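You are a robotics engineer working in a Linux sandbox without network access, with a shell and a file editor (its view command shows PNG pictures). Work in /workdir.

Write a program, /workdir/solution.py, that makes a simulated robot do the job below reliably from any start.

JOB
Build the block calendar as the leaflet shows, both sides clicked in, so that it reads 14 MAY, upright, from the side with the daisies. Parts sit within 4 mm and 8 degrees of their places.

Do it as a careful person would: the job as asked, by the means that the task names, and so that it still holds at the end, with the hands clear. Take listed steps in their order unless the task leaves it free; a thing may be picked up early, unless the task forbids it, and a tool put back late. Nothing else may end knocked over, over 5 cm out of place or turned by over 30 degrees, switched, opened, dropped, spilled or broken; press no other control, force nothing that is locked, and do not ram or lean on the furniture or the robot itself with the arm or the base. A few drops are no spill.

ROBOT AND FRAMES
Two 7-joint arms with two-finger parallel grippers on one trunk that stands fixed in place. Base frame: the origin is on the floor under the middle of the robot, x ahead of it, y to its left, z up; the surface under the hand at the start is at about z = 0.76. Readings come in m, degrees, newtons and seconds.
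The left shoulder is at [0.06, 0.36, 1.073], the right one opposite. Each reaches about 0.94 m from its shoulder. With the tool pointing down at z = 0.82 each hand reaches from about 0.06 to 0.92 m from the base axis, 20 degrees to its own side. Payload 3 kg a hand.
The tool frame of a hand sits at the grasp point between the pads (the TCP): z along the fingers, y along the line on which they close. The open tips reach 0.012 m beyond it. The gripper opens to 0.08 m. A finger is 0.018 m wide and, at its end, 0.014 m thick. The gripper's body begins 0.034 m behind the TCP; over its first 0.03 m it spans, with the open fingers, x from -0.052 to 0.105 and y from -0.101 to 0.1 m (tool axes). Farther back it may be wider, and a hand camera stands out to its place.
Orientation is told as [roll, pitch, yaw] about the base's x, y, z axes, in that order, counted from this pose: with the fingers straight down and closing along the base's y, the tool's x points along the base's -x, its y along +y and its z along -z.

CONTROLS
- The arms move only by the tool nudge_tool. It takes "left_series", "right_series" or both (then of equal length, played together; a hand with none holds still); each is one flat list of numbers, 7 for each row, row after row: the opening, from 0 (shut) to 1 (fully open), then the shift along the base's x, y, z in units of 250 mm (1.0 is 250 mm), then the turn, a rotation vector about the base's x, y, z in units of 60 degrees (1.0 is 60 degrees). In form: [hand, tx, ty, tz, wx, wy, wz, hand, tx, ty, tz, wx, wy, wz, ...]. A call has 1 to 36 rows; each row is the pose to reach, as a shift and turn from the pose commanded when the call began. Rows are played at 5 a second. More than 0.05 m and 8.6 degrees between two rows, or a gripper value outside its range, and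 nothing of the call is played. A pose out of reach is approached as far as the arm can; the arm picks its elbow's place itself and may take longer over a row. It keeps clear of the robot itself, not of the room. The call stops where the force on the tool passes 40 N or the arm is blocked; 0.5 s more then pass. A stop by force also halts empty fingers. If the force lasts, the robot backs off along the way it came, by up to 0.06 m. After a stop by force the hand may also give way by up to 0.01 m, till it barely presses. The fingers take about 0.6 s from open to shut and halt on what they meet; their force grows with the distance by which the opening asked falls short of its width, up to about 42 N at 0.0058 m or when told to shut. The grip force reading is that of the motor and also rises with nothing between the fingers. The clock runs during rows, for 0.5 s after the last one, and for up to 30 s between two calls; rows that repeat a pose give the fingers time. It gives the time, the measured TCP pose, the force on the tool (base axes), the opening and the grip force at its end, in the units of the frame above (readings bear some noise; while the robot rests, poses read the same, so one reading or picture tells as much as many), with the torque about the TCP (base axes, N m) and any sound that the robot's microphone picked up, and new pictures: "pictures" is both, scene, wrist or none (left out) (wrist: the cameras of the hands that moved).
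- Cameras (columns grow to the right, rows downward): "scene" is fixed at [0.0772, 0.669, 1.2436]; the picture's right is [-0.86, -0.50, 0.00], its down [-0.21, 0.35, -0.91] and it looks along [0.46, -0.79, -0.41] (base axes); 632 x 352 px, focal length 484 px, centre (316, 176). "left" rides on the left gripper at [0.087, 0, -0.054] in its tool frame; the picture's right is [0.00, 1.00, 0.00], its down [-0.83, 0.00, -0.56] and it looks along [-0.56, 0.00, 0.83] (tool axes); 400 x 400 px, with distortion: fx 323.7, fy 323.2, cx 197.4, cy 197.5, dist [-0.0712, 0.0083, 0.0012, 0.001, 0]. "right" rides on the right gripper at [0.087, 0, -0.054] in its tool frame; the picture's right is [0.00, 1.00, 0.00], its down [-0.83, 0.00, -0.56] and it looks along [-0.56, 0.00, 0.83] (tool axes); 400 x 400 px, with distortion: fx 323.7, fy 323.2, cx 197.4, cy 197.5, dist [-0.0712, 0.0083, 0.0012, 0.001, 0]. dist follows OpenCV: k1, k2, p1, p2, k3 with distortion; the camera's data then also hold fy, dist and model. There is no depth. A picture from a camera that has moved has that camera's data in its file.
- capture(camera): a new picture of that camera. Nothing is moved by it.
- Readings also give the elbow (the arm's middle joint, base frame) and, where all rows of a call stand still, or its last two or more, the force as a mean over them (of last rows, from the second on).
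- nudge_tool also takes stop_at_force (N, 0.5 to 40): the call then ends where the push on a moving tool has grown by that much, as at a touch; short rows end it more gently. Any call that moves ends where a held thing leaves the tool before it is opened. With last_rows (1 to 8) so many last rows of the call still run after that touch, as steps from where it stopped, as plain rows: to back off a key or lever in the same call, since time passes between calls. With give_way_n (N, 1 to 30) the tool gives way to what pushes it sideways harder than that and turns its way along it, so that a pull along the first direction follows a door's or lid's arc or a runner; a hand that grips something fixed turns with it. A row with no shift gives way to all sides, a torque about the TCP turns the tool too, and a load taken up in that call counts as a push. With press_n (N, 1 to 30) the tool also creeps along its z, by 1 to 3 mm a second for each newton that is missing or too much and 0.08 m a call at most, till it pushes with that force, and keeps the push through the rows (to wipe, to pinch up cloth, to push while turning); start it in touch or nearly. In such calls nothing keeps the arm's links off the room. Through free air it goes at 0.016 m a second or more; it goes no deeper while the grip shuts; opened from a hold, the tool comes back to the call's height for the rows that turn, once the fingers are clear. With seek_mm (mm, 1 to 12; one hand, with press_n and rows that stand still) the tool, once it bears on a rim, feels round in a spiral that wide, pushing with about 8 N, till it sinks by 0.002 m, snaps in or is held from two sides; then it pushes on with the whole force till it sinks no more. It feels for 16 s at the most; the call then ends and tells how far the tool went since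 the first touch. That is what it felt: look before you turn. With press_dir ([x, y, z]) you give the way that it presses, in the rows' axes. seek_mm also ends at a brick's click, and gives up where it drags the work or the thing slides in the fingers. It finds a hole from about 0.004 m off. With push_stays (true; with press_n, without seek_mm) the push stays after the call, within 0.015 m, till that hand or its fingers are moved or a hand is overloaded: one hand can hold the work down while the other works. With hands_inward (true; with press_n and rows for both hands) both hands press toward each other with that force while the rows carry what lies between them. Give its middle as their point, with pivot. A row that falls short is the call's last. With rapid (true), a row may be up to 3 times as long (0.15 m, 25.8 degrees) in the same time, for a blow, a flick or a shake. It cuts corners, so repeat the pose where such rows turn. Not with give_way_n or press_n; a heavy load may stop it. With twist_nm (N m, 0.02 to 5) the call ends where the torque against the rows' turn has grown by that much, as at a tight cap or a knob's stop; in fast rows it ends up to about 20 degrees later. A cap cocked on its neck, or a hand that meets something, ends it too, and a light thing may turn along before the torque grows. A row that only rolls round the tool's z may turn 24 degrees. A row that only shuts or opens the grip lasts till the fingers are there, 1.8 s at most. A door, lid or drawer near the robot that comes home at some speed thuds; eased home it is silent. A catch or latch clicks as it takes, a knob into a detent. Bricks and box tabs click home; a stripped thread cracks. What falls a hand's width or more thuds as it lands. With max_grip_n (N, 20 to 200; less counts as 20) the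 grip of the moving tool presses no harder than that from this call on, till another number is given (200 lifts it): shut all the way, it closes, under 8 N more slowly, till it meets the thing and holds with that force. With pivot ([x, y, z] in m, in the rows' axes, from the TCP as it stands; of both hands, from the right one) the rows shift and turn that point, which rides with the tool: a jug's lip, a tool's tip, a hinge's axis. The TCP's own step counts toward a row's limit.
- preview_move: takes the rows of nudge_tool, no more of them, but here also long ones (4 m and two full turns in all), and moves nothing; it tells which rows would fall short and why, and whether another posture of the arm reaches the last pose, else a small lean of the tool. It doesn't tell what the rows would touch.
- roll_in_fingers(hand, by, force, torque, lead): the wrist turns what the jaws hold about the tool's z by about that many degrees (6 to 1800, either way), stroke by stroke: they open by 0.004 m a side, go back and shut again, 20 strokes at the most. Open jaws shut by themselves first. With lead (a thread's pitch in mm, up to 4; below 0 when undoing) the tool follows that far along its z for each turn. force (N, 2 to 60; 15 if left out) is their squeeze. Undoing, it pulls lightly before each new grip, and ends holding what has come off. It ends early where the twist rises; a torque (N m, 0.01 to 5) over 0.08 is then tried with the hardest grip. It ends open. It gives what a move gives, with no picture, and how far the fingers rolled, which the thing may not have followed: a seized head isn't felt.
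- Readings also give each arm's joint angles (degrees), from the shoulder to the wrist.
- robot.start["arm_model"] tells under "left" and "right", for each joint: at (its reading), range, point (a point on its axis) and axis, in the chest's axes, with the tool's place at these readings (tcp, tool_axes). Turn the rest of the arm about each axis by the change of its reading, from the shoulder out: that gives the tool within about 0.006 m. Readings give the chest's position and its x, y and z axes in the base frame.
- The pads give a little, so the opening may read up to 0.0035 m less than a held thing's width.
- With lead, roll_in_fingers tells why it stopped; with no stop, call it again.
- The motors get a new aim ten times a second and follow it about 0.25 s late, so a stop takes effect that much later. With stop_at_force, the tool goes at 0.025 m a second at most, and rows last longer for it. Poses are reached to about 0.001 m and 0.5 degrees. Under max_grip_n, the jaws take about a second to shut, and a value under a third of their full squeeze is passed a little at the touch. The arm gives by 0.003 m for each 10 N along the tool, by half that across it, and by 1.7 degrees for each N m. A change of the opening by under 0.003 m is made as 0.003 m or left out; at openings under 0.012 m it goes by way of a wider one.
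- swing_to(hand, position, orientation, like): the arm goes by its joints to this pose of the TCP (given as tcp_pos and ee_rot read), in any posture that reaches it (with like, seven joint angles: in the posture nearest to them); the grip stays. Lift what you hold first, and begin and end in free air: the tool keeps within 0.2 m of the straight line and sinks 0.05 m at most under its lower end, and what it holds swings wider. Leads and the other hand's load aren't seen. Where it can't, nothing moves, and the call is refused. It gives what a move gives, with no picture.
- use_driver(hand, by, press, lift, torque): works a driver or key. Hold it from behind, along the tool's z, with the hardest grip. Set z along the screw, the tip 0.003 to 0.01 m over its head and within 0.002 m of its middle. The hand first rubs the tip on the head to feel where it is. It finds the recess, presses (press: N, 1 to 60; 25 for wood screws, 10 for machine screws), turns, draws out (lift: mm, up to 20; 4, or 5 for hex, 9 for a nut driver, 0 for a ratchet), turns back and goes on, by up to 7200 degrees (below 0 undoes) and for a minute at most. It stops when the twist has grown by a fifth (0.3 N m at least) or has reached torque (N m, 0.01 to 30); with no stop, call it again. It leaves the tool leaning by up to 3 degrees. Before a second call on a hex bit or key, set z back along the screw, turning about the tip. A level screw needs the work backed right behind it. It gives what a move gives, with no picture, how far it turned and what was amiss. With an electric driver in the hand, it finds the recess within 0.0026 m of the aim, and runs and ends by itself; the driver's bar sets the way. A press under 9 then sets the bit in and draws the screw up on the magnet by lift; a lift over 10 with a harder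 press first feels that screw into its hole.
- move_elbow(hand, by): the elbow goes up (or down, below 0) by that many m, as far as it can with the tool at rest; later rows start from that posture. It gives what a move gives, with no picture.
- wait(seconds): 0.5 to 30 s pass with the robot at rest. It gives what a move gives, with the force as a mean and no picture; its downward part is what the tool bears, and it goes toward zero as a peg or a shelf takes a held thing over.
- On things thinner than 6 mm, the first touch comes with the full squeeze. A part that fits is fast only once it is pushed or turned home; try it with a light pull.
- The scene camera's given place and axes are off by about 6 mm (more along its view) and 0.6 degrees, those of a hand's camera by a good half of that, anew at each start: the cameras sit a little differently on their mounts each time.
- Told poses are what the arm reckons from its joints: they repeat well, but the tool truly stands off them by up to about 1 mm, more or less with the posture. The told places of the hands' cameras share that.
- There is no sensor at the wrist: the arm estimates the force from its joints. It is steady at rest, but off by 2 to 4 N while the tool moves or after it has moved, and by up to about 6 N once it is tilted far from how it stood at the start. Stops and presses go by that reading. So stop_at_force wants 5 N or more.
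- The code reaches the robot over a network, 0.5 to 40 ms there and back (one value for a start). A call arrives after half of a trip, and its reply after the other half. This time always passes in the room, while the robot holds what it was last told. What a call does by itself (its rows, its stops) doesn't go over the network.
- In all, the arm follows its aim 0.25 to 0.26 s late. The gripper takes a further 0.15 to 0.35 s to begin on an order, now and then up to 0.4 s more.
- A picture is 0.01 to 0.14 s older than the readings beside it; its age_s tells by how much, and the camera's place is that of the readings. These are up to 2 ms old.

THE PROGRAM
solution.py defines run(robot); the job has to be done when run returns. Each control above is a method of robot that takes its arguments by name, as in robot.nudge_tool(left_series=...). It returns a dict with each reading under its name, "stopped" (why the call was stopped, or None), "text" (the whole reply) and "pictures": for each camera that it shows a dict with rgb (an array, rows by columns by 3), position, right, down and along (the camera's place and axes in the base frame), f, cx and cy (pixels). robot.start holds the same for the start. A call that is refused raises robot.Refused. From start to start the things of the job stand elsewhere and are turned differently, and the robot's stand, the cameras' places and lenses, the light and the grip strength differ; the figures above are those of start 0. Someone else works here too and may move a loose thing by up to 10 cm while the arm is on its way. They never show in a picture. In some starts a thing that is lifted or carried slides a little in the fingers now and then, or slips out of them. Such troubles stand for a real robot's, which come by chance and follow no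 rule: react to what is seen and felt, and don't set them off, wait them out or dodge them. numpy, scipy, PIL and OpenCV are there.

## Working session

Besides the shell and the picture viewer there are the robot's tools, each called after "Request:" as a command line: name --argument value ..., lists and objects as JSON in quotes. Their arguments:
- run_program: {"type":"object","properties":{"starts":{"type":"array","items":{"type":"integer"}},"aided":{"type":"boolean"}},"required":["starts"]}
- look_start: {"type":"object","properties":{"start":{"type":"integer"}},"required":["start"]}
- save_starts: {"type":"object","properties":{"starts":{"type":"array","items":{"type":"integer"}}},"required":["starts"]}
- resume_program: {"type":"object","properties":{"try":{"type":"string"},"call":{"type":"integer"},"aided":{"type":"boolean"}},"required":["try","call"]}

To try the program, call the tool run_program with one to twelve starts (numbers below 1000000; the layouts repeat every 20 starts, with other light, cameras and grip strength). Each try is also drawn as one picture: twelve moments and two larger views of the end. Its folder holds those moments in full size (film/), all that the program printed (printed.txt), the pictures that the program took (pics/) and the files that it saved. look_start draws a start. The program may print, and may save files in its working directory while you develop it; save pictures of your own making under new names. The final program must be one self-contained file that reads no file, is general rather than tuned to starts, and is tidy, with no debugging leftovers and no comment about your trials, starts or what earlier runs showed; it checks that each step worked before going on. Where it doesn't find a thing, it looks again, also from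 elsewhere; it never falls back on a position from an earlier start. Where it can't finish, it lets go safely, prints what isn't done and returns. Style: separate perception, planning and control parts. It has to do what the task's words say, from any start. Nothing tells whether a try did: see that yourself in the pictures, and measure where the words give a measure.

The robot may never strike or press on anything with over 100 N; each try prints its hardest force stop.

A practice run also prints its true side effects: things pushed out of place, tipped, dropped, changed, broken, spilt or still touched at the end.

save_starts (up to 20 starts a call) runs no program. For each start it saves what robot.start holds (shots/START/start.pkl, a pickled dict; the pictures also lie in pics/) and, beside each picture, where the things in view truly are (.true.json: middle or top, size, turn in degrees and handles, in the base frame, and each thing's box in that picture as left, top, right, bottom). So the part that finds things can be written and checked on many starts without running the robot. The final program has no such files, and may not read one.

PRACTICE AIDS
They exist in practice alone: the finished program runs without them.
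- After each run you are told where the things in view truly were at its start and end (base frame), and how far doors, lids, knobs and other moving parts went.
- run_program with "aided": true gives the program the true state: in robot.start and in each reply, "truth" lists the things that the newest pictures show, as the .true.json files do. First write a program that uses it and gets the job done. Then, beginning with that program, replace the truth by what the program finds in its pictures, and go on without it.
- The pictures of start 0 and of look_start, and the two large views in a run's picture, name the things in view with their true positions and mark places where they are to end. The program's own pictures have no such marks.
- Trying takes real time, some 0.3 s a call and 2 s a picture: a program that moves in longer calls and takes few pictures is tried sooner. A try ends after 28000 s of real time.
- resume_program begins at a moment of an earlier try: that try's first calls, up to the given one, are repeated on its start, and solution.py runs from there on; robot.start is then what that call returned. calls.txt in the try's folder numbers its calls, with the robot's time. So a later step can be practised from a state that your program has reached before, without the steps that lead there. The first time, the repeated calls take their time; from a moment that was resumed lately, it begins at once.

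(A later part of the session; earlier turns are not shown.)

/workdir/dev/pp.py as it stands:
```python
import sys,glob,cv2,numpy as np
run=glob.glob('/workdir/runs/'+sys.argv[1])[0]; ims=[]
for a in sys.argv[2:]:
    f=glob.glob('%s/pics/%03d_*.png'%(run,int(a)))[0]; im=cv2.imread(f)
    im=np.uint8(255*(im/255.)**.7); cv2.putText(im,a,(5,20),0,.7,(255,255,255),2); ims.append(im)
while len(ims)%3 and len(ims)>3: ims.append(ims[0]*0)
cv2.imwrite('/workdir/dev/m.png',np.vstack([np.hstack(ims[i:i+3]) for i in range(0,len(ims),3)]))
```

```bash
cd /workdir && cat src/60_job.py
```

```text
# ======================================================================================
# Job
# ======================================================================================

class Builder:
    """Does the leaflet's steps in order, and takes up again whatever didn't come off."""

    ROUNDS = 60
    SETBACKS = 12

    def __init__(self, robot):
        self.cell = Cell(robot)
        self.clicked = set()
        self.corner_seen = False
        self.loosenings = []
        self.mishaps = collections.defaultdict(list)
        self.setbacks = collections.Counter()

    @property
    def scene(self):
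        return self.cell.scene

    def missing(self):
        return [part for part in STEPS if self.scene is None or part not in self.scene.built]

    def build(self):
        self.cell.survey()
        for _ in range(self.ROUNDS):
            part = next(iter(self.missing()), None)
            try:
                self.free_hands()
                if part is not None:
                    self.advance(part)
                elif self.inspect():
                    return
            except Setback as setback:
                print(f"Trying again: {setback}.")
                self.setbacks[part] += 1
                if self.setbacks[part] > self.SETBACKS:
                    raise
        raise Setback("it takes too many goes")

    def sits(self, part, distance=2.5 * MM, angle=4.0):
        twist = self.scene.misplacement(part)
        return (np.linalg.norm(twist[:3]) < distance
                and np.degrees(np.linalg.norm(twist[3:])) < angle)

    def advance(self, part):
        """Looks at the part and does the one thing that brings it nearer to its place."""
        cell, scene = self.cell, self.scene
        cell.locate(part)
        if cell.calendar_strayed:
            cell.locate_calendar()
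            cell.locate(part)
        if self.sits(part) and (part.shape is not SIDE or part in self.clicked):
            scene.built.append(part)
            print(f"The {part.name} is in its place.")
        elif part in self.clicked:
            shift = (scene.poses[part] - scene.place(part))[:3, 3] * (1, 1, 0)
            scene.move_plinth(shifted(scene.poses[PLINTH], shift))
            cell.calendar_strayed = True
            raise Setback(f"the plinth has shifted with the {part.name}")
        elif (plan := plan_push(part, scene, cell.hands)) is not None:
            self.push(part, plan)
        elif (other := in_the_way(part, scene, cell.hands)) is not None:
            cell.locate(other)
            self.transfer(other, self.planner(other).aside())
        else:
            self.transfer(part, self.planner(part).onward())

    def planner(self, part):
        return TransferPlanner(part, self.scene, self.cell.hands, self.mishaps[part])

    def transfer(self, part, options):
        if not options:
            self.make_room(part)
            return
        hand, grasp, width, target, final = options[0]
        attempt = (hand, self.scene.poses[part] @ grasp)
        try:
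            self.grip(hand, part, grasp, width)
            if not (final and part.shape is SIDE and self.sits(part, 5 * MM, 6.0)
                    and self.click(hand, hand.tool)):
                self.carry(hand, target, final)
            self.let_go(hand)
        except Setback:
            self.mishaps[part].append(attempt)
            raise

    def make_room(self, part):
        """Sees to a part that no hand can take on its way.

        The other side will do as well for the first slot. The hands may have more room than is
        assumed. Failing that, the part is slid free.
        """
        cell, scene = self.cell, self.scene
        if part is RIGHT_SIDE and LEFT_SIDE in scene.poses and self.planner(LEFT_SIDE).onward():
            scene.poses[part], scene.poses[LEFT_SIDE] = scene.poses[LEFT_SIDE], scene.poses[part]
            return
        if not self.corner_seen:
            self.corner_seen = True
            cell.locate_gift_box()
            return
        self.mishaps[part].clear()
        plan = plan_loosening(part, scene, cell.hands, self.loosenings)
        if plan is None:
            self.corner_seen = scene.gift_box is not None
            raise Setback(f"there is no way to move the {part.name}")
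        self.loosenings.append(plan)
        self.push(part, plan)
        raise Setback(f"the {part.name} had to be slid free")

    def grip(self, hand, part, grasp, width):
        cell, scene = self.cell, self.scene
        planned = scene.poses[part]
        cell.move(hand, way_in(planned @ grasp)[0])
        picture = hand.look()
        if part not in cell.observe([picture], part):
            raise Setback(f"the {part.name} isn't where it was")
        cell.reads(part, [picture])
        distance, angle = distance_and_angle(planned, scene.poses[part])
        if distance > 8 * MM or angle > 8:
            raise Setback(f"the {part.name} isn't where it was")
        tool = scene.poses[part] @ grasp
        gap = widest_gap(tool, width, scene.obstacles([part]))
        if gap is None:
            raise Setback(f"there is no room for the fingers at the {part.name}")

        hand.set_gap(gap)
        if hand.feel(*way_in(tool)[1:]):
            hand.back_off()
            raise Setback(f"the hand touched something above the {part.name}")
        hand.set_gap(width - SQUEEZE if width > 3 * SQUEEZE else 0)
        if not -3.5 * MM < hand.gap - width < 1.5 * MM:
            hand.set_gap(max(gap, hand.gap + SLACK))
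            hand.back_off()
            raise Setback(f"the fingers didn't close on the {part.name}")
        hand.load = Load(part, inverse(grasp), width)
        hand.clicked = False

    def measure_load(self, hand):
        """Sees how the part sits in the fingers. Returns the parts that the picture shows."""
        cell, scene, part = self.cell, self.scene, hand.load.part
        hand.check_hold()
        picture = hand.look()
        sighting = track_load(part, picture.tool @ hand.load.pose, picture, scene)
        if sighting.support < SEEN:
            return set()
        hand.load = hand.load._replace(pose=inverse(picture.tool) @ sighting.pose)
        return {part, *cell.observe([picture])}

    def carry(self, hand, target, final):
        """Lifts the gripped part and brings it down at the target."""
        cell, scene, part = self.cell, self.scene, hand.load.part
        hand.rise(lift_over(part, scene.poses[part], scene.things([part])))
        hand.check_hold()
        looked = False
        for _ in range(5):
            lift = lift_over(part, target, scene.things([part])) * EZ
            cell.move(hand, shifted(target @ inverse(hand.load.pose), lift))
            seen = self.measure_load(hand)
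            if part not in seen:
                raise Setback(f"the {part.name} doesn't sit in the fingers as it should")
            if final and PLINTH not in seen and (cell.calendar_strayed or not looked):
                cell.locate_calendar()
                looked, target = True, least_turned(scene.set_downs(part), target)
                continue
            if final:
                target = least_turned(scene.set_downs(part), target)
            tool = target @ inverse(hand.load.pose)
            if not fits(hand, tool, hand.load.width + SLACK, scene.obstacles([part])):
                raise Setback(f"the hand has no room to set the {part.name} down")
            if distance_and_angle(hand.aim, shifted(tool, lift)) > (6 * MM, 0):
                continue
            if self.lower(hand, tool, lift, final):
                return
            hand.rise(lift[2])
            looked = False
        raise Setback(f"the {part.name} doesn't go down into its place")

    def lower(self, hand, tool, lift, final):
        """Brings the held part down. Tells whether it arrived."""
        part, rightward = hand.load.part, self.scene.poses[PLINTH][:3, 0]
        way = way_down(part, tool @ hand.load.pose, lift[2], self.scene, final)
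        hand.feel(*(shifted(tool, x * rightward + z * EZ) for x, z in way), stride=3.5 * MM)
        hand.check_hold()
        if part.shape is SIDE or (part is ROOF and final):
            self.find_slot(hand, tool)
        if hand.height_over(tool) > 5 * MM:
            return False
        # A side that is held by its edges or from aside would slide in the fingers under a press.
        backed = hand.load.width < 10 * MM and lean_of(tool) < 25
        if final and part.shape is SIDE and (backed or hand.clicked):
            return self.click(hand, tool)
        return True

    @staticmethod
    def find_slot(hand, tool):
        """Feels about for the way in, for as long as a tab stands on the rim of its slot."""
        def on_rim():
            return 5 * MM < hand.height_over(tool) < 15 * MM

        along_pads = unit(np.cross(EZ, tool[:3, 1]))
        steps = np.array([1.2 * along_pads, np.cross(along_pads, EZ)]) * MM
        tries = [(0, 0), (1, 0), (-1, 0), (0, 1), (0, -1), (2, 0), (-2, 0),
                 (1, 1), (-1, 1), (-1, -1), (1, -1), (0, 2), (0, -2)]
        for shift in tries @ steps if hand.load.part.shape is SIDE else ():
            if shift.any() and on_rim():
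                goal, raised = shifted(tool, shift), shifted(hand.aim, 2 * MM * EZ)
                hand.glide(raised, shifted(goal, (raised - goal)[2, 3] * EZ))
                hand.feel(goal, stride=2 * MM)
            if on_rim():
                hand.press(12)
        if on_rim():
            hand.seek()

    def click(self, hand, tool):
        """Presses the held side home in its slot. Tells whether it was heard to click.

        One that is all the way down and still doesn't click is taken to be upside down.
        """
        part = hand.load.part
        for force in (27, 36):
            if hand.height_over(tool) > -12 * MM and not hand.clicked:
                hand.press(force)
        if hand.clicked:
            self.clicked.add(part)
        elif abs(hand.height_over(tool)) < 3.5 * MM:
            self.let_go(hand)
            self.scene.drop(part, self.scene.poses[part] @ OTHER_END_UP)
            raise Setback(f"the {part.name} doesn't click in")
        return hand.clicked

    def let_go(self, hand):
        part, scene = hand.load.part, self.scene
        scene.poses[part] = scene.settled(part, hand.tool @ hand.load.pose)
        gap = widest_gap(hand.aim, hand.load.width, scene.obstacles([part]))
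        hand.set_gap(gap or hand.load.width + SLACK)
        hand.load = None
        hand.back_off()
        hand.set_gap(WIDEST_GAP)

    def push(self, part, plan):
        """Makes one stroke with the fingers against the part."""
        cell, scene, hand = self.cell, self.scene, plan.hand
        cell.move(hand, way_in(plan.start)[0])
        if self.contradicts(hand.look(), part):
            raise Setback(f"the {part.name} isn't where it was")
        hand.set_gap(plan.gap)
        touched = hand.feel(*way_in(plan.start)[1:])
        if not touched:
            hand.feel(plan.end, force=10, stride=3 * MM)
            hand.glide(shifted(hand.aim, 2 * MM * unit((plan.start - plan.end)[:3, 3])))
            scene.poses[part] = plan.result
        hand.back_off()
        hand.set_gap(WIDEST_GAP)
        if touched:
            raise Setback(f"the hand touched something beside the {part.name}")

    def contradicts(self, picture, part):
        """Tells whether the picture shows the calendar or the part other than they were seen."""
        cell, scene = self.cell, self.scene
        before = {thing: scene.poses[thing] for thing in (PLINTH, part)}
        cell.observe([picture], part)
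        return cell.calendar_strayed or any(
            thing not in scene.poses or distance_and_angle(frame, scene.poses[thing])[0] > 3 * MM
            for thing, frame in before.items())

    def inspect(self):
        """Looks the finished calendar over from the daisies. What is amiss is to be done again."""
        cell, scene = self.cell, self.scene
        pictures, amiss = [], []
        for angle in (0, 35, -35):
            pictures.append(cell.look_at_front(angle))
            if PLINTH not in cell.observe(pictures[-1:]):
                cell.locate_calendar()
                pictures = []
                continue
            amiss = [part for part in ON_SHOW if self.looks_wrong(part, pictures)]
            if not amiss:
                return True
        if amiss:
            scene.built = STEPS[:STEPS.index(amiss[0])]
            scene.read.difference_update(amiss)
        raise Setback("the calendar doesn't look as the leaflet shows")

    def looks_wrong(self, part, pictures):
        """Tells whether the pictures show that the part is gone, is off its place or misreads."""
        scene = self.scene
        sighting = track(part, scene.poses[part], pictures, scene)
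        if sighting.in_view > 0.2 and sighting.colour < 0.3:
            return True
        if sighting.merit > SEEN:
            scene.poses[part] = sighting.pose
        blockers = view_blockers(scene, [part])
        evidence = sum(mark_evidence(part.shape, scene.poses[part], mark, picture, blockers)
                       for mark in part.marks[:1] for picture in pictures)
        return evidence < 0 or not self.sits(part, 3.5 * MM, 6.0)

    def free_hands(self):
        """Sets down what a hand still holds, or notes that it is gone."""
        for hand in self.cell.hands:
            if hand.load and not hand.lost_load:
                self.put_down(hand)
            if hand.load:
                self.scene.drop(hand.load.part, hand.tool @ hand.load.pose)
                hand.load = None
            if hand.opening < WIDEST_GAP:
                hand.set_gap(WIDEST_GAP)

    def put_down(self, hand):
        """Sets the held part down on the board, or by feel right below if there is no way."""
        scene, part = self.scene, hand.load.part
        scene.poses[part] = hand.aim @ hand.load.pose
        for target in plan_put_down(hand, scene):
            try:
                self.cell.move(hand, shifted(target @ inverse(hand.load.pose), HOVER * EZ))
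            except Setback:
                hand.check_hold()
                continue
            self.measure_load(hand)
            tool = target @ inverse(hand.load.pose)
            if fits(hand, tool, hand.load.width + SLACK, scene.obstacles([part])):
                break
        else:
            tool = pose((*hand.aim[:2, 3], scene.floor + FINGER_REACH), hand.aim[:3, :3])
        hand.feel(tool)
        self.let_go(hand)

    def finish(self):
        """Leaves both hands empty and out of the way."""
        for _ in range(3 * (self.scene is not None)):
            try:
                self.free_hands()
                for hand in (self.cell.active, self.cell.other(self.cell.active)):
                    self.cell.park(hand)
                return
            except Setback as setback:
                print(f"Clearing the hands again: {setback}.")


def run(robot):
    builder = Builder(robot)
    try:
        builder.build()
        print("The calendar is built and reads 14 MAY.")
    except Setback as setback:
        print(f"Not finished, as {setback}. Not in place: "
              + ", ".join(part.name for part in builder.missing()) + ".")
    finally:
        builder.finish()
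```

```bash
cd /workdir && python3 dev/pp.py 051_start181 63 76 77 80 82 84 88 90 93
```

```text
(no output)
```

```bash
cd /workdir && cat src/50_cell.py
```

```text
class Cell:
    """Both hands and the scene: gets a hand somewhere safely and keeps the scene up to date."""

    CLOSE_UP = (0.15, 0.19)

    def __init__(self, robot):
        self.hands = [Hand(robot, "left"), Hand(robot, "right")]
        self.first_pictures = [hand.picture(robot.start["pictures"][hand.name])
                               for hand in self.hands]
        self.scene = None
        self.active = self.hands[0]
        self.calendar_strayed = False

    def other(self, hand):
        return self.hands[1 - self.hands.index(hand)]

    def obstacles(self, hand):
        return self.scene.obstacles([hand.load.part] if hand.load else [])

    def route(self, hand, goal):
        other = self.other(hand)
        obstacles = Boxes.union([self.obstacles(hand), other.body().moved(other.aim)])
        for margin in (15 * MM, 7 * MM, 2 * MM):
            waypoints = plan_route(hand.kinematics, hand.aim, goal, hand.body(), obstacles, margin)
            if waypoints is not None:
                return waypoints
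        raise Setback(f"the {hand.name} hand has no clear way")

    def park(self, hand):
        home = tool_pose((0.42, 0.52 * hand.side, 1.05), 0)
        if distance_and_angle(hand.aim, home)[0] > 0.02:
            hand.travel(self.route(hand, home))

    def move(self, hand, goal):
        self.park(self.other(hand))
        self.active = hand
        if hand.wound_up and not hand.load:
            self.park(hand)
            hand.unwind()
        hand.travel(self.route(hand, goal))

    def look_at(self, points, distances=CLOSE_UP, hands=None, earlier=(), without=(),
                facing=None):
        """A picture that shows as much of the points as it can, unlike the earlier pictures."""
        scene, target, options = self.scene, np.mean(points, axis=0), []
        loaded = [hand for hand in self.hands if hand.load]
        blockers = view_blockers(scene, [*without, *(hand.load.part for hand in loaded)])
        for hand in hands or loaded or self.hands:
            frames = viewpoints(hand, target, distances, self.obstacles(hand))
            if (hand is self.active and not earlier and not hand.load
                    and aims_at(hand, target, max(distances))):
                frames = np.concatenate([frames, hand.aim[None]])
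            cameras = frames @ hand.camera_on_tool
            unseen = np.array([unseen_share(hand, frame, points, blockers) for frame in frames])
            costs = effort(hand, frames) + 25 * unseen
            if hand is not self.active:
                costs += 30 if earlier else 4
            if facing is not None:
                costs += 60 * (cameras[:, :3, 2] @ facing)
            for picture in earlier:
                costs += 40 * np.maximum(cameras[:, :3, 2] @ picture.camera[:3, 2] - 0.75, 0)
            options += zip(costs, itertools.repeat(hand), frames)
        for _, hand, frame in sorted(options, key=lambda option: option[0])[:8]:
            try:
                if distance_and_angle(frame, hand.aim) > (1 * MM, 0):
                    self.move(hand, frame)
                return hand.look()
            except Setback:
                if hand.reply["stopped"]:
                    raise
        raise Setback("no hand gets a view")

    def look_at_front(self, angle):
        """A picture that shows the calendar's date and month, from that far round to a side."""
        plinth = self.scene.poses[PLINTH]
        faces = np.array([(x, -13, z) for x in (-34, 0, 34) for z in (3, 20, 44)]) * MM
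        return self.look_at(apply(plinth, faces), facing=turn(EZ, angle) @ -plinth[:3, 1])

    def find_board(self):
        pictures = list(self.first_pictures)
        for ahead in (0.58, 0.7, 0.47):
            for hand in self.hands:
                hand.travel([hand.aim, tool_pose((ahead, 0.2 * hand.side, 1.14), 0, 18)])
                pictures.append(hand.look())
            board = find_board(pictures)
            if board is not None:
                self.scene = Scene(board)
                return
        raise Setback("the work board isn't in sight")

    def scan(self, hand, shift=0, stations=(0.21, 0.04)):
        """Pictures from above on the hand's side, that far out from the board's middle."""
        spots = [(-hand.side * station, shift, 0) for station in stations]
        return [self.look_at(apply(self.scene.board, [spot]), (0.3, 0.34), [hand])
                for spot in spots]

    def calibrate(self, hand, floor_doubt):
        """Finds the plinth and, from views all round it, how the hand's camera sits."""
        scene = self.scene
        for _ in range(3):
            overview = self.scan(hand)
            sighting = search(PLINTH, overview, scene)
            if sighting.merit < SEEN:
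                overview = self.scan(hand, 0.04) + self.scan(self.other(hand), 0.04)
                sighting = search(PLINTH, overview, scene)
            if sighting.merit < SEEN:
                continue
            scene.poses[PLINTH] = sighting.pose
            pictures = []
            for view in calibration_views(hand, sighting.pose[:3, 3], scene.obstacles()):
                self.move(hand, view)
                pictures.append(hand.look())
            scene.poses[PLINTH] = facing_right(sighting.pose, pictures, scene)
            plinth = hand.mount.calibrate(pictures, scene, floor_doubt)
            if plinth is not None:
                scene.poses[PLINTH] = plinth
                floor = plinth[2, 3] - BASE.depth(np.eye(3))
                scene.move_board(shifted(scene.board, (floor - scene.floor) * EZ))
                return overview
        raise Setback("the plinth isn't seen well enough")

    def survey(self):
        """Finds the board, sets up both cameras and notes where the parts lie."""
        self.find_board()
        scene = self.scene
        for side, seat in zip((RIGHT_SIDE, LEFT_SIDE), RACK_SEATS):
            scene.poses[side] = scene.rack @ seat
            scene.read.add(side)
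        pictures = self.calibrate(self.hands[0], 1 * MM) + self.calibrate(self.hands[1], 0.2 * MM)
        board = fit_edges(BOARD, scene.board, pictures, spread((4, 4, 0.1), (0.01, 0.01, 0.5)),
                          view_blockers(scene, []))
        scene.move_board(pose((*board.pose[:2, 3], scene.floor), levelled(board.pose[:3, :3])))
        seen = self.observe(pictures)
        for part in STEPS:
            if part.shape is not SIDE and not (part in seen and seen[part].merit > PLAIN):
                with contextlib.suppress(Setback):
                    self.locate(part)

    def observe(self, pictures, wanted=None):
        """Brings the scene up to date with the pictures. Returns the sightings by part."""
        scene, seen = self.scene, {}
        held = {hand.load.part: hand.tool @ hand.load.pose for hand in self.hands if hand.load}
        scene.poses.update(held)
        calendar = track_calendar(scene.poses[PLINTH], pictures, scene)
        if calendar.support > 0.62 and calendar.firmness > 0.45 and calendar.length > 25:
            scene.move_plinth(calendar.pose)
            seen[PLINTH] = calendar
            self.calendar_strayed = False
        elif (calendar.support < SEEN or calendar.firmness < 0.35) and calendar.length > 40:
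            self.calendar_strayed = True
        for part in reversed(STEPS):
            if part in held or (part is not wanted and (part in scene.built or part.shape is SIDE)):
                continue
            sighting = self._follow(part, pictures, part is wanted)
            if sighting.merit > SEEN:
                seen[part] = sighting
        return seen

    def _follow(self, part, pictures, wanted):
        """Looks for the part where it was, and elsewhere in the pictures if it isn't there."""
        scene, known = self.scene, part in self.scene.poses
        sought, nearby = wanted and part not in scene.built, known and not wanted
        sighting = track(part, scene.poses[part], pictures, scene) if known else Sighting(None)
        if sighting.merit < (SHARP if sought else SEEN):
            found = search(part, pictures, scene, 0.13 if nearby else np.inf)
            if found.merit > (CLEAR if nearby else SEEN) and found.rank > sighting.rank + 0.1:
                level = track(part, found.pose, pictures, scene)
                sighting = level if level.rank > found.rank - 0.05 else found
        if sought and sighting.merit < CLEAR:
            patch = find_patch(part, pictures, scene)
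            gone = sighting.pose is None or (sighting.in_view > 0.7 and sighting.colour < 0.25)
            if patch is None and gone:
                scene.forget(part)
            elif patch is not None and (
                    gone or distance_and_angle(patch, sighting.pose)[0] > part.shape.radius):
                scene.note(part, patch)
                return Sighting(None)
        if sighting.merit > SEEN and (not nearby or sighting.in_view > 0.8):
            scene.note(part, sighting.pose)
        return sighting

    def hunt(self, part):
        """Looks for a lost part: first where it was, then all over, on ever fainter leads."""
        scene, lead = self.scene, Sighting(None)
        looks = [(functools.partial(self.scan, hand, shift, (0.04, 0.21, 0.42)), enough)
                 for shift in (0, 0.07, -0.07)
                 for hand, enough in ((self.active, SEEN), (self.other(self.active), FAINT))]
        if part in scene.last_seen:
            below = [(*scene.last_seen[part][:2, 3], scene.floor)]
            looks.insert(0, (lambda: [self.look_at(below, (0.24, 0.3))], 0.4))
        for look, enough in looks:
            with contextlib.suppress(Setback):
                pictures = look()
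                if part not in self.observe(pictures, part):
                    lead = best_of([lead, search(part, pictures, scene)])
            if part not in scene.poses and lead.merit > enough:
                scene.note(part, lead.pose)
            if part in scene.poses:
                scene.leads[part] = scene.poses[part][:3, 3]
                return
        scene.false_leads[part].clear()
        raise Setback(f"the {part.name} isn't in sight")

    def locate(self, part):
        """Looks at the part from close by until its pose, and what it reads, are sure."""
        scene, pictures, facing = self.scene, [], None
        for _ in range(9):
            if part not in scene.poses:
                self.hunt(part)
                pictures, facing = [], None
            try:
                pictures.append(self.look_at(apply(scene.poses[part], part.shape.corners),
                                             earlier=pictures, without=[part], facing=facing))
                if not self._sure_of(part, pictures):
                    facing = None
                elif self.reads(part, pictures) or facing is not None:
                    scene.leads.pop(part, None)
                    scene.false_leads[part].clear()
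                    return
                elif part.shape is SIDE:
                    broad = scene.poses[part][:3, 0]
                    facing = -broad * np.sign(broad @ pictures[-1].camera[:3, 2])
            except Setback:
                scene.forget(part)
        raise Setback(f"the {part.name} isn't seen well enough")

    def _sure_of(self, part, pictures):
        """One picture will do for a part that plainly lies level; else it takes two or three."""
        scene, before = self.scene, self.scene.poses[part]
        sighting = self.observe(pictures[-1:], part).get(part)
        if part not in scene.poses:
            return False
        plain = sighting and sighting.merit > PLAIN and scene.is_settled(part, sighting.pose)
        if distance_and_angle(before, scene.poses[part])[0] > (0.02 if plain else 0.06):
            pictures.clear()
            return False
        if plain or len(pictures) < 2:
            return plain
        sighting = search_tumbled(part, scene.poses[part], pictures[-3:], scene)
        if sighting.merit > SEEN:
            scene.note(part, sighting.pose)
        elif len(pictures) > 2:
            scene.forget(part)
        return sighting.merit > SEEN

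    def reads(self, part, pictures):
        """Sets the part's pose by its marks or tabs. Tells whether it is known which is which."""
        scene, before, known = self.scene, self.scene.poses[part], part in self.scene.read
        if part.marks:
            frame, lead = read_marks(part, before, pictures, view_blockers(scene, [part]))
        elif part.shape is SIDE and not known:
            frame, lead = read_ends(part, before, pictures[-3:], scene)
        else:
            return True
        surprise = known and distance_and_angle(frame, before)[1] > 10
        if lead > READ[part.shape] * (2 if surprise else 1):
            scene.poses[part] = frame
            scene.read.add(part)
        elif lead > READ[part.shape]:
            scene.read.discard(part)
        return part in scene.read

    def locate_gift_box(self):
        """Looks behind the board's right corner, so that the hands may come closer there."""
        scene, pictures = self.scene, []
        corner = apply(scene.board, [(BOARD_SIZE[0] / 2 + 0.04, BOARD_SIZE[1] / 2 + 0.06, 0.04)])
        for _ in range(2):
            pictures.append(self.look_at(corner, (0.26, 0.32), earlier=pictures))
        sighting = search_gift_box(pictures, scene)
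        if sighting.merit > 0.4:
            scene.gift_box = sighting.pose

    def locate_calendar(self):
        """Looks at the calendar, and for it if it has been moved."""
        scene, pictures, before = self.scene, [], self.scene.poses[PLINTH]
        for distances in ((0.2, 0.3), (0.2, 0.3), (0.3, 0.38), (0.2, 0.3), (0.2, 0.3)):
            pictures.append(self.look_at(apply(scene.poses[PLINTH], BASE.corners), distances,
                                         earlier=pictures, without=[PLINTH] + scene.built))
            if PLINTH in self.observe(pictures[-1:]):
                return
            sighting = search_calendar(pictures[-1], scene)
            if sighting.merit > 0.35 and sighting.length > 25:
                scene.move_plinth(sighting.pose)
                pictures = []
        scene.move_plinth(before)
        raise Setback("the calendar isn't seen well enough")
```

View /workdir/dev/m.png

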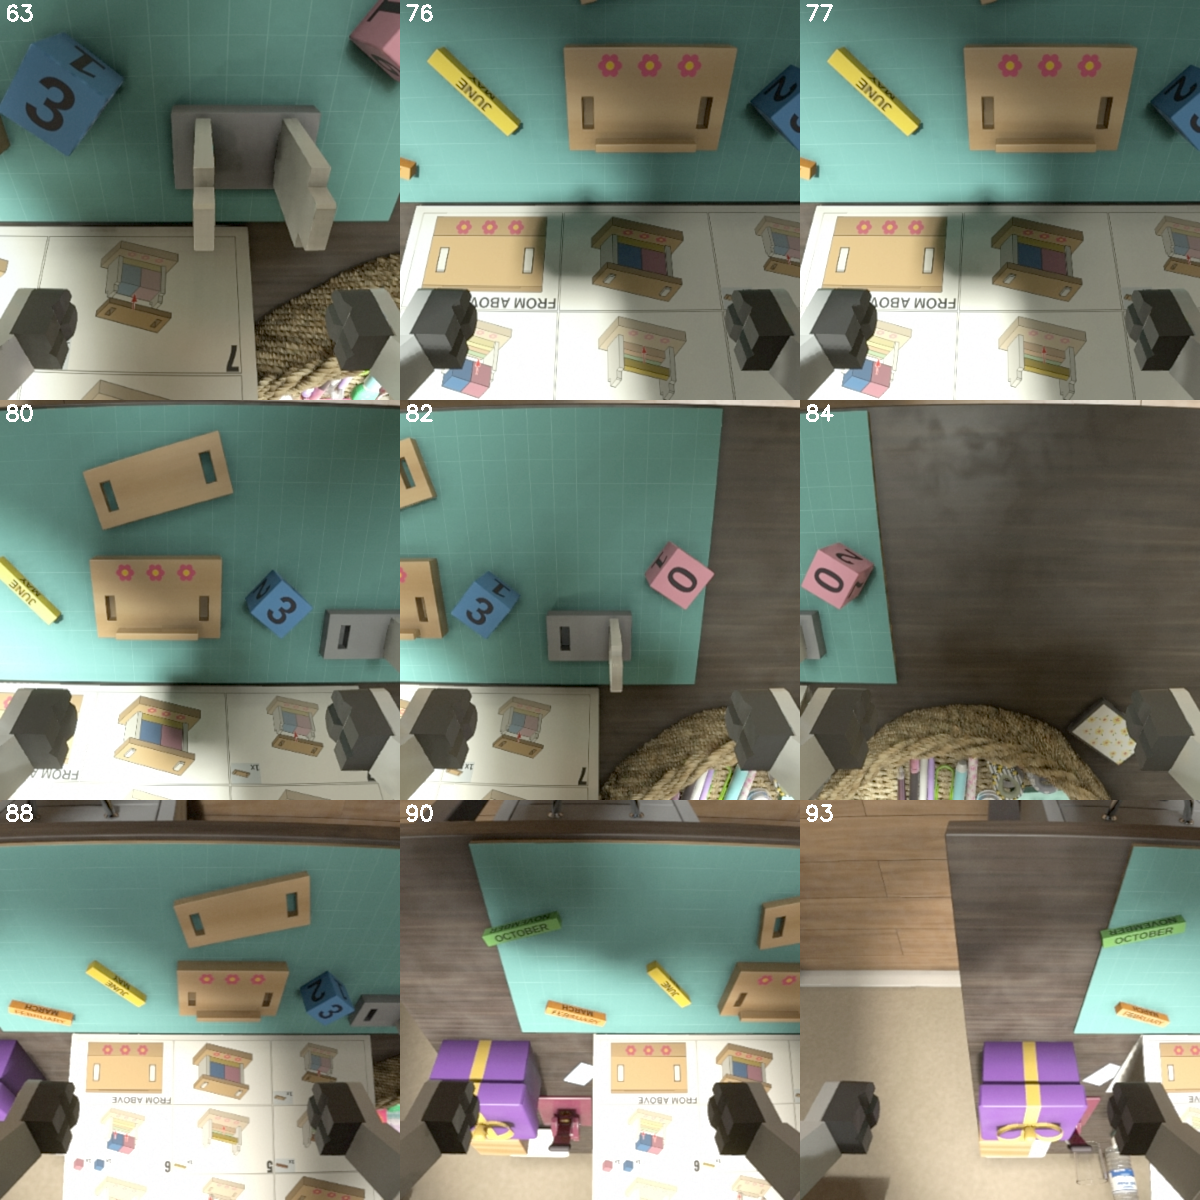

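```bash
cd /workdir && cp solution.py /tmp/solution_051.py && cat src/40_control.py && cat dev/mkr.sh
```

```text
# ======================================================================================
# Control
# ======================================================================================

class Setback(Exception):
    """A step didn't go as planned; looking and planning again may help."""


Load = collections.namedtuple("Load", "part pose width")


class Hand:
    """One arm with its gripper and its camera."""

    ROW_SHIFT, ROW_TURN, ROWS, CALL_TURN = 0.25, 60.0, 36, 150.0

    def __init__(self, robot, name):
        start = robot.start
        self.robot, self.name = robot, name
        chest = pose(start["chest position"], np.array(start["chest axes"]).T)
        self.kinematics = Kinematics(start["arm_model"][name], chest)
        self.mount = Mount()
        self.load = None
        self.clicked = False
        self.side = np.sign(self.kinematics.shoulder[1])
        self._bias, self._information = np.zeros(3), np.diag([0.002] * 3 + [0.04] * 3)
        self._note(start)
        self.opening = min(self.gap, WIDEST_GAP)
        self.aim, self._readings = self.tool, 1
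        self.camera_on_tool = inverse(self.tool) @ camera_pose(start["pictures"][name])
        self._align(start["pictures"][name])

    def _note(self, reply):
        angles = Rotation.from_euler("xyz", reply[self.name + "_ee_rot"], degrees=True)
        self.tool = pose(reply[self.name + "_tcp_pos"] + self._bias, angles.as_matrix() @ TOOL_DOWN)
        self.gap = reply[self.name + "_finger_gap"]
        self.reply = reply
        self.clicked |= any(sound in str(reply.get("heard")) for sound in ("snap", "click"))

    def _align(self, shot):
        """Makes the tool's readings agree with the camera's told place, by least squares.

        A misfit that turns with the wrist is the camera's place on the tool; the rest is a bias.
        """
        slopes = np.hstack([self.tool[:3, :3], np.eye(3)])
        misfit = (camera_pose(shot) - self.tool @ self.camera_on_tool)[:3, 3]
        self._information += slopes.T @ slopes
        on_tool, bias = np.linalg.solve(self._information, slopes.T @ misfit).reshape(2, 3)
        self.camera_on_tool, self._bias = shifted(self.camera_on_tool, on_tool), self._bias + bias
        self.tool, self.aim = shifted(self.tool, bias), shifted(self.aim, bias)

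    def body(self):
        """The hand and what it carries, with room for that to sag, in the tool's frame."""
        down = -self.aim[2, :3]
        carried = [self.load.part.shape.blocks.moved(shifted(self.load.pose, sag * down))
                   for sag in (0, SAG)] if self.load else []
        return Boxes.union([hand_boxes(self.gap)] + carried)

    @property
    def lost_load(self):
        return self.load is not None and self.gap < self.load.width - 4 * MM

    def check_hold(self):
        if self.lost_load:
            raise Setback(f"the {self.load.part.name} slipped out of the fingers")

    def height_over(self, tool):
        return self.tool[2, 3] - tool[2, 3]

    def picture(self, shot):
        tool = camera_pose(shot) @ inverse(self.camera_on_tool)
        return Picture(shot, self.mount, tool, self.gap)

    def look(self):
        shot = self.robot.capture(camera=self.name)["pictures"][self.name]
        self._align(shot)
        return self.picture(shot)

    def _call(self, frames, **options):
        """One call of rows. Rows count from the pose last asked for, so that is kept as aim."""
        rows = []
        for frame in frames:
            twist = twist_between(self.aim, frame)
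            rows += [self.opening / WIDEST_GAP, *twist[:3] / self.ROW_SHIFT,
                     *np.degrees(twist[3:]) / self.ROW_TURN]
        options[self.name + "_series"] = [round(float(value), 6) for value in rows]
        try:
            self._note(self.robot.nudge_tool(**options))
        except self.robot.Refused as refusal:
            raise Setback(f"the {self.name} hand refused a move ({refusal})") from refusal
        distance, angle = distance_and_angle(frames[-1], self.tool)
        if self.reply["stopped"] or "press_n" in options or distance > 4 * MM or angle > 3:
            self.aim, self._readings = self.tool, 1
            return False
        self._readings += 1
        share = max(1 / self._readings, 0.08)
        self.aim = twisted(frames[-1], share * twist_between(frames[-1], self.tool))
        return True

    def _play(self, frames, **options):
        """Runs the tool through the poses. Tells whether it got to the last one."""
        frames = list(frames)
        while frames:
            count = 1
            while (count < min(len(frames), self.ROWS)
                   and distance_and_angle(self.aim, frames[count])[1] < self.CALL_TURN):
                count += 1
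            if not self._call(frames[:count], **options):
                return False
            frames = frames[count:]
        return True

    def _eased(self, start, end, stride, angle):
        """The rows of one leg, short ones at its two ends."""
        count = self.kinematics.steps(start, end, stride, angle)
        lengths = np.concatenate([[0.35], np.ones(count - 1), [0.5, 0.15]])
        return list(self.kinematics.between(start, end, np.cumsum(lengths) / lengths.sum()))

    def travel(self, waypoints):
        """Goes along waypoints in free air, more gently with a load."""
        stride, angle = (0.022, 6.5) if self.load else (0.04, 8.0)
        frames = []
        for start, end in zip([self.aim] + waypoints[1:], waypoints[1:]):
            frames += self._eased(start, end, stride, angle)
        if not self._play(frames + frames[-1:]):
            if self.reply["stopped"]:
                self.rise(HOVER)
            self.check_hold()
            raise Setback(f"the {self.name} hand didn't get where it was going")

    @property
    def wound_up(self):
        """Tells whether the upper arm's joints have gone round to near their stops."""
        return abs(self.reply[self.name + "_joint angles"][2]) > 85

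    def unwind(self):
        """Swings the arm into its usual posture; the tool ends where it is."""
        angles = Rotation.from_matrix(self.aim[:3, :3] @ TOOL_DOWN).as_euler("xyz", degrees=True)
        usual = np.degrees(self.kinematics.solve(self.aim[None])[0][0])
        with contextlib.suppress(self.robot.Refused):
            self._note(self.robot.swing_to(hand=self.name, position=self.aim[:3, 3].tolist(),
                                           orientation=angles.tolist(), like=usual.tolist()))
            self.aim, self._readings = self.tool, 1

    def glide(self, *goals):
        """Goes straight from pose to pose nearby."""
        self._play(frame for start, end in zip([self.aim, *goals], goals)
                   for frame in self._eased(start, end, 0.008, 3.0))

    def rise(self, height):
        self.glide(shifted(self.aim, height * EZ))

    def back_off(self):
        """Leaves the way it came in."""
        self.glide(*way_in(self.aim)[1::-1])

    def feel(self, *goals, force=7.0, stride=5 * MM):
        """Goes slowly through the poses, until it touches something. Tells whether it did."""
        frames = self.kinematics.along([self.aim, *goals], stride, 1.5)
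        return not self._play([*frames, frames[-1]], stop_at_force=force)

    def set_gap(self, gap):
        self.opening = float(np.clip(gap, 0, WIDEST_GAP))
        self._call([self.aim])
        self._call([self.aim] * 2)

    def press(self, force):
        """Pushes down until that force is met, and eases off again."""
        self.feel(shifted(self.aim, -0.035 * EZ), force=force, stride=1.3 * MM)

    def seek(self):
        """Bears lightly on a rim and feels round for the hole. Eases off at the end."""
        self._call([self.aim] * 3, press_n=10, press_dir=[0, 0, -1], seek_mm=3)
        if not self.reply["stopped"]:
            self.press(5)
cd /workdir; echo "RESUME=('$1',$2)" > /tmp/res_cfg.py; shift; shift; python3 dev/build.py dev/logrobot.py /tmp/res_cfg.py dev/resume.py "$@" dev/trace.py; python3 -c "import ast;ast.parse(open('/workdir/solution.py').read())"
```

```bash
cd /workdir && cat > solution.py <<'E'
def run(robot):
    print(robot.start.get("text"))
    print([(t["name"], t.get("middle")) for t in robot.start.get("truth", []) if "side" in t.get("name","")])
    for c in ("left","scene","right"):
        r = robot.capture(camera=c)
        print(c, [(t["name"], t.get("middle")) for t in r.get("truth", []) if "side" in t.get("name","")])
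E
```

```text
(no output)
```

Request:
resume_program --try "051_start181" --call 56 --aided true

```text
start 181: the program ran to its end; ended at 114 s after 3 calls; force stops 0; side effects: none; picture: runs/052_start181/film.png
truly, at the start (base frame, m): green month bar middle [0.644, -0.269, 0.772], turned 106.0 degrees; orange month bar middle [0.774, -0.223, 0.772], turned 69.0 degrees; yellow month bar middle [0.721, -0.116, 0.772], turned -140.0 degrees; pink date cube middle [0.7, 0.287, 0.785], turned -34.0 degrees; blue date cube middle [0.728, 0.118, 0.785], turned 49.0 degrees; calendar roof middle [0.625, 0.014, 0.771], turned -75.0 degrees; calendar side middle [0.765, 0.233, 0.809], turned -90.0 degrees; calendar side middle [0.765, 0.187, 0.809], turned -90.0 degrees; teal work board middle [0.695, 0.01, 0.77], turned -90.0 degrees; calendar plinth middle [0.727, 0.01, 0.78], turned -90.0 degrees; long marker cap middle [0.921, 0.332, 0.775], turned 83.0 degrees; calendar leaflet middle [0.926, 0.009, 0.893], turned -90.0 degrees; lilac crystal pen middle [0.955, 0.348, 0.774], turned 85.0 degrees; lemon print bag clip lever middle [0.928, 0.432, 0.781], turned to -0.0 degrees (shut 0.0, open 20.0); box lid middle [0.92, -0.36, 0.857], turned -90.0 degrees; white pencil middle [0.975, 0.336, 0.774], turned 83.0 degrees
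truly, at the end (base frame, m): green month bar middle [0.644, -0.269, 0.772], turned 106.0 degrees; orange month bar middle [0.774, -0.223, 0.772], turned 69.0 degrees; yellow month bar middle [0.721, -0.116, 0.772], turned -140.0 degrees; pink date cube middle [0.7, 0.287, 0.785], turned -34.0 degrees; blue date cube middle [0.728, 0.118, 0.785], turned 49.0 degrees; calendar roof middle [0.625, 0.014, 0.771], turned -75.0 degrees; calendar side middle [0.765, 0.233, 0.809], turned -90.0 degrees; calendar side middle [0.486, -0.025, 0.707], turned -77.0 degrees; calendar plinth middle [0.727, 0.01, 0.78], turned -90.0 degrees; teal work board middle [0.695, 0.01, 0.77], turned -90.0 degrees; calendar leaflet middle [0.926, 0.009, 0.893], turned -90.0 degrees; blue card offcut middle [0.96, -0.221, 0.76], turned -28.0 degrees; empty tape core middle [1.05, 0.1, 0.767], turned -90.0 degrees; box lid middle [0.92, -0.36, 0.857], turned -90.0 degrees; gift box middle [0.92, -0.36, 0.808], turned -90.0 degrees; top right drawer cabinet drawer middle [0.738, -0.2, 0.537], slid to 0.0 (shut 0.0, open 0.315)
truly, parts that move: lemon print bag clip lever turns from 0 (shut) to 20 (open) degrees: -0 at the start, -0 to -0 on the way, -0 at the end; top right drawer cabinet drawer slides from 0 (shut) to 315 (open) mm: 0 at the start, 0 to 0 on the way, 0 at the end
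t: 114.0
left_tcp_pos: [0.7368, -0.0234, 0.8999]
left_ee_rot: [0.0, 0.0, -0.2]
left_force: [-0.2, 1.5, -0.1]
left_moment: [-0.12, 0.12, 0.02]
left_finger_gap: 0.0
left_grasp_force: 24.2
left_joint angles: [11.4, 59.5, 32.9, 58.3, -29.9, 69.6, 40.7]
left_elbow: [0.3521, 0.2551, 1.174]
right_tcp_pos: [0.4187, -0.5208, 1.0507]
right_ee_rot: [0.0, 0.1, 0.2]
right_force: [0.2, -0.7, 0.5]
right_moment: [-0.01, 0.01, -0.12]
right_finger_gap: 0.08
right_grasp_force: 0.2
right_joint angles: [-37.6, -26.4, 12.9, 148.0, 6.7, 58.1, -29.9]
right_elbow: [0.0172, -0.3041, 1.392]
left joints allow a turn about the tool's z of: [250.0, -80.0]
chest position: [0.0002, 0.0002, 1.0731]
chest axes: [[1.0, 0.0, -0.0001], [0.0, 1.0, -0.0001], [0.0001, 0.0001, 1.0]]
stopped in row 16 (left hand): the held thing left the tool; the commanded pose is now the measured one
[('calendar side', None), ('calendar side', None)]
left [('calendar side', None), ('calendar side', None)]
scene [('calendar side', None), ('calendar side', None)]
right [('calendar side', None), ('calendar side', None)]
```

Request:
resume_program --try "051_start181" --call 57 --aided true

```text
start 181: the program ran to its end; ended at 118 s after 3 calls; force stops 0; side effects: cal side1 is still touched; picture: runs/053_start181/film.png
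truly, at the start (base frame, m): green month bar middle [0.644, -0.269, 0.772], turned 106.0 degrees; orange month bar middle [0.774, -0.223, 0.772], turned 69.0 degrees; yellow month bar middle [0.721, -0.116, 0.772], turned -140.0 degrees; pink date cube middle [0.7, 0.287, 0.785], turned -34.0 degrees; blue date cube middle [0.728, 0.118, 0.785], turned 49.0 degrees; calendar roof middle [0.625, 0.014, 0.771], turned -75.0 degrees; calendar side middle [0.765, 0.233, 0.809], turned -90.0 degrees; calendar side middle [0.765, 0.187, 0.809], turned -90.0 degrees; teal work board middle [0.695, 0.01, 0.77], turned -90.0 degrees; calendar plinth middle [0.727, 0.01, 0.78], turned -90.0 degrees; long marker cap middle [0.921, 0.332, 0.775], turned 83.0 degrees; calendar leaflet middle [0.926, 0.009, 0.893], turned -90.0 degrees; lilac crystal pen middle [0.955, 0.348, 0.774], turned 85.0 degrees; lemon print bag clip lever middle [0.928, 0.432, 0.781], turned to -0.0 degrees (shut 0.0, open 20.0); box lid middle [0.92, -0.36, 0.857], turned -90.0 degrees; white pencil middle [0.975, 0.336, 0.774], turned 83.0 degrees
truly, at the end (base frame, m): green month bar middle [0.644, -0.269, 0.772], turned 106.0 degrees; orange month bar middle [0.774, -0.223, 0.772], turned 69.0 degrees; yellow month bar middle [0.721, -0.116, 0.772], turned -140.0 degrees; pink date cube middle [0.7, 0.287, 0.785], turned -34.0 degrees; blue date cube middle [0.728, 0.118, 0.785], turned 49.0 degrees; calendar roof middle [0.625, 0.014, 0.771], turned -75.0 degrees; calendar side middle [0.765, 0.233, 0.809], turned -90.0 degrees; calendar side middle [0.735, -0.034, 0.91], turned -90.0 degrees; calendar plinth middle [0.727, 0.01, 0.78], turned -90.0 degrees; teal work board middle [0.695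, 0.01, 0.77], turned -90.0 degrees; calendar leaflet middle [0.926, 0.009, 0.893], turned -90.0 degrees; blue card offcut middle [0.96, -0.221, 0.76], turned -28.0 degrees; empty tape core middle [1.05, 0.1, 0.767], turned -90.0 degrees; box lid middle [0.92, -0.36, 0.857], turned -90.0 degrees; gift box middle [0.92, -0.36, 0.808], turned -90.0 degrees; top right drawer cabinet drawer middle [0.738, -0.2, 0.537], slid to 0.0 (shut 0.0, open 0.315)
truly, parts that move: lemon print bag clip lever turns from 0 (shut) to 20 (open) degrees: -0 at the start, -0 to -0 on the way, -0 at the end; top right drawer cabinet drawer slides from 0 (shut) to 315 (open) mm: 0 at the start, 0 to 0 on the way, 0 at the end
t: 117.9
left_tcp_pos: [0.7354, -0.0333, 0.9351]
left_ee_rot: [-0.1, 0.0, -0.3]
left_force: [-0.1, 1.1, -1.2]
left_moment: [-0.19, 0.14, -0.06]
left_finger_gap: 0.008
left_grasp_force: 31.0
left_joint angles: [13.3, 58.2, 32.4, 54.8, -28.2, 73.5, 40.2]
left_elbow: [0.3471, 0.2471, 1.181]
right_tcp_pos: [0.4186, -0.5209, 1.0507]
right_ee_rot: [0.1, 0.1, 0.2]
right_force: [0.3, -0.5, 0.3]
right_moment: [-0.04, -0.05, -0.11]
right_finger_gap: 0.08
right_grasp_force: 0.2
right_joint angles: [-37.6, -26.4, 12.9, 148.0, 6.7, 58.1, -29.9]
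right_elbow: [0.0172, -0.3041, 1.392]
left joints allow a turn about the tool's z of: [250.0, -80.0]
chest position: [0.0001, 0.0001, 1.0731]
chest axes: [[1.0, 0.0, 0.0], [0.0, 1.0, 0.0], [0.0, 0.0, 1.0]]
[('calendar side', None), ('calendar side', None)]
left [('calendar side', None), ('calendar side', None)]
scene [('calendar side', None), ('calendar side', None)]
right [('calendar side', None), ('calendar side', None)]
```

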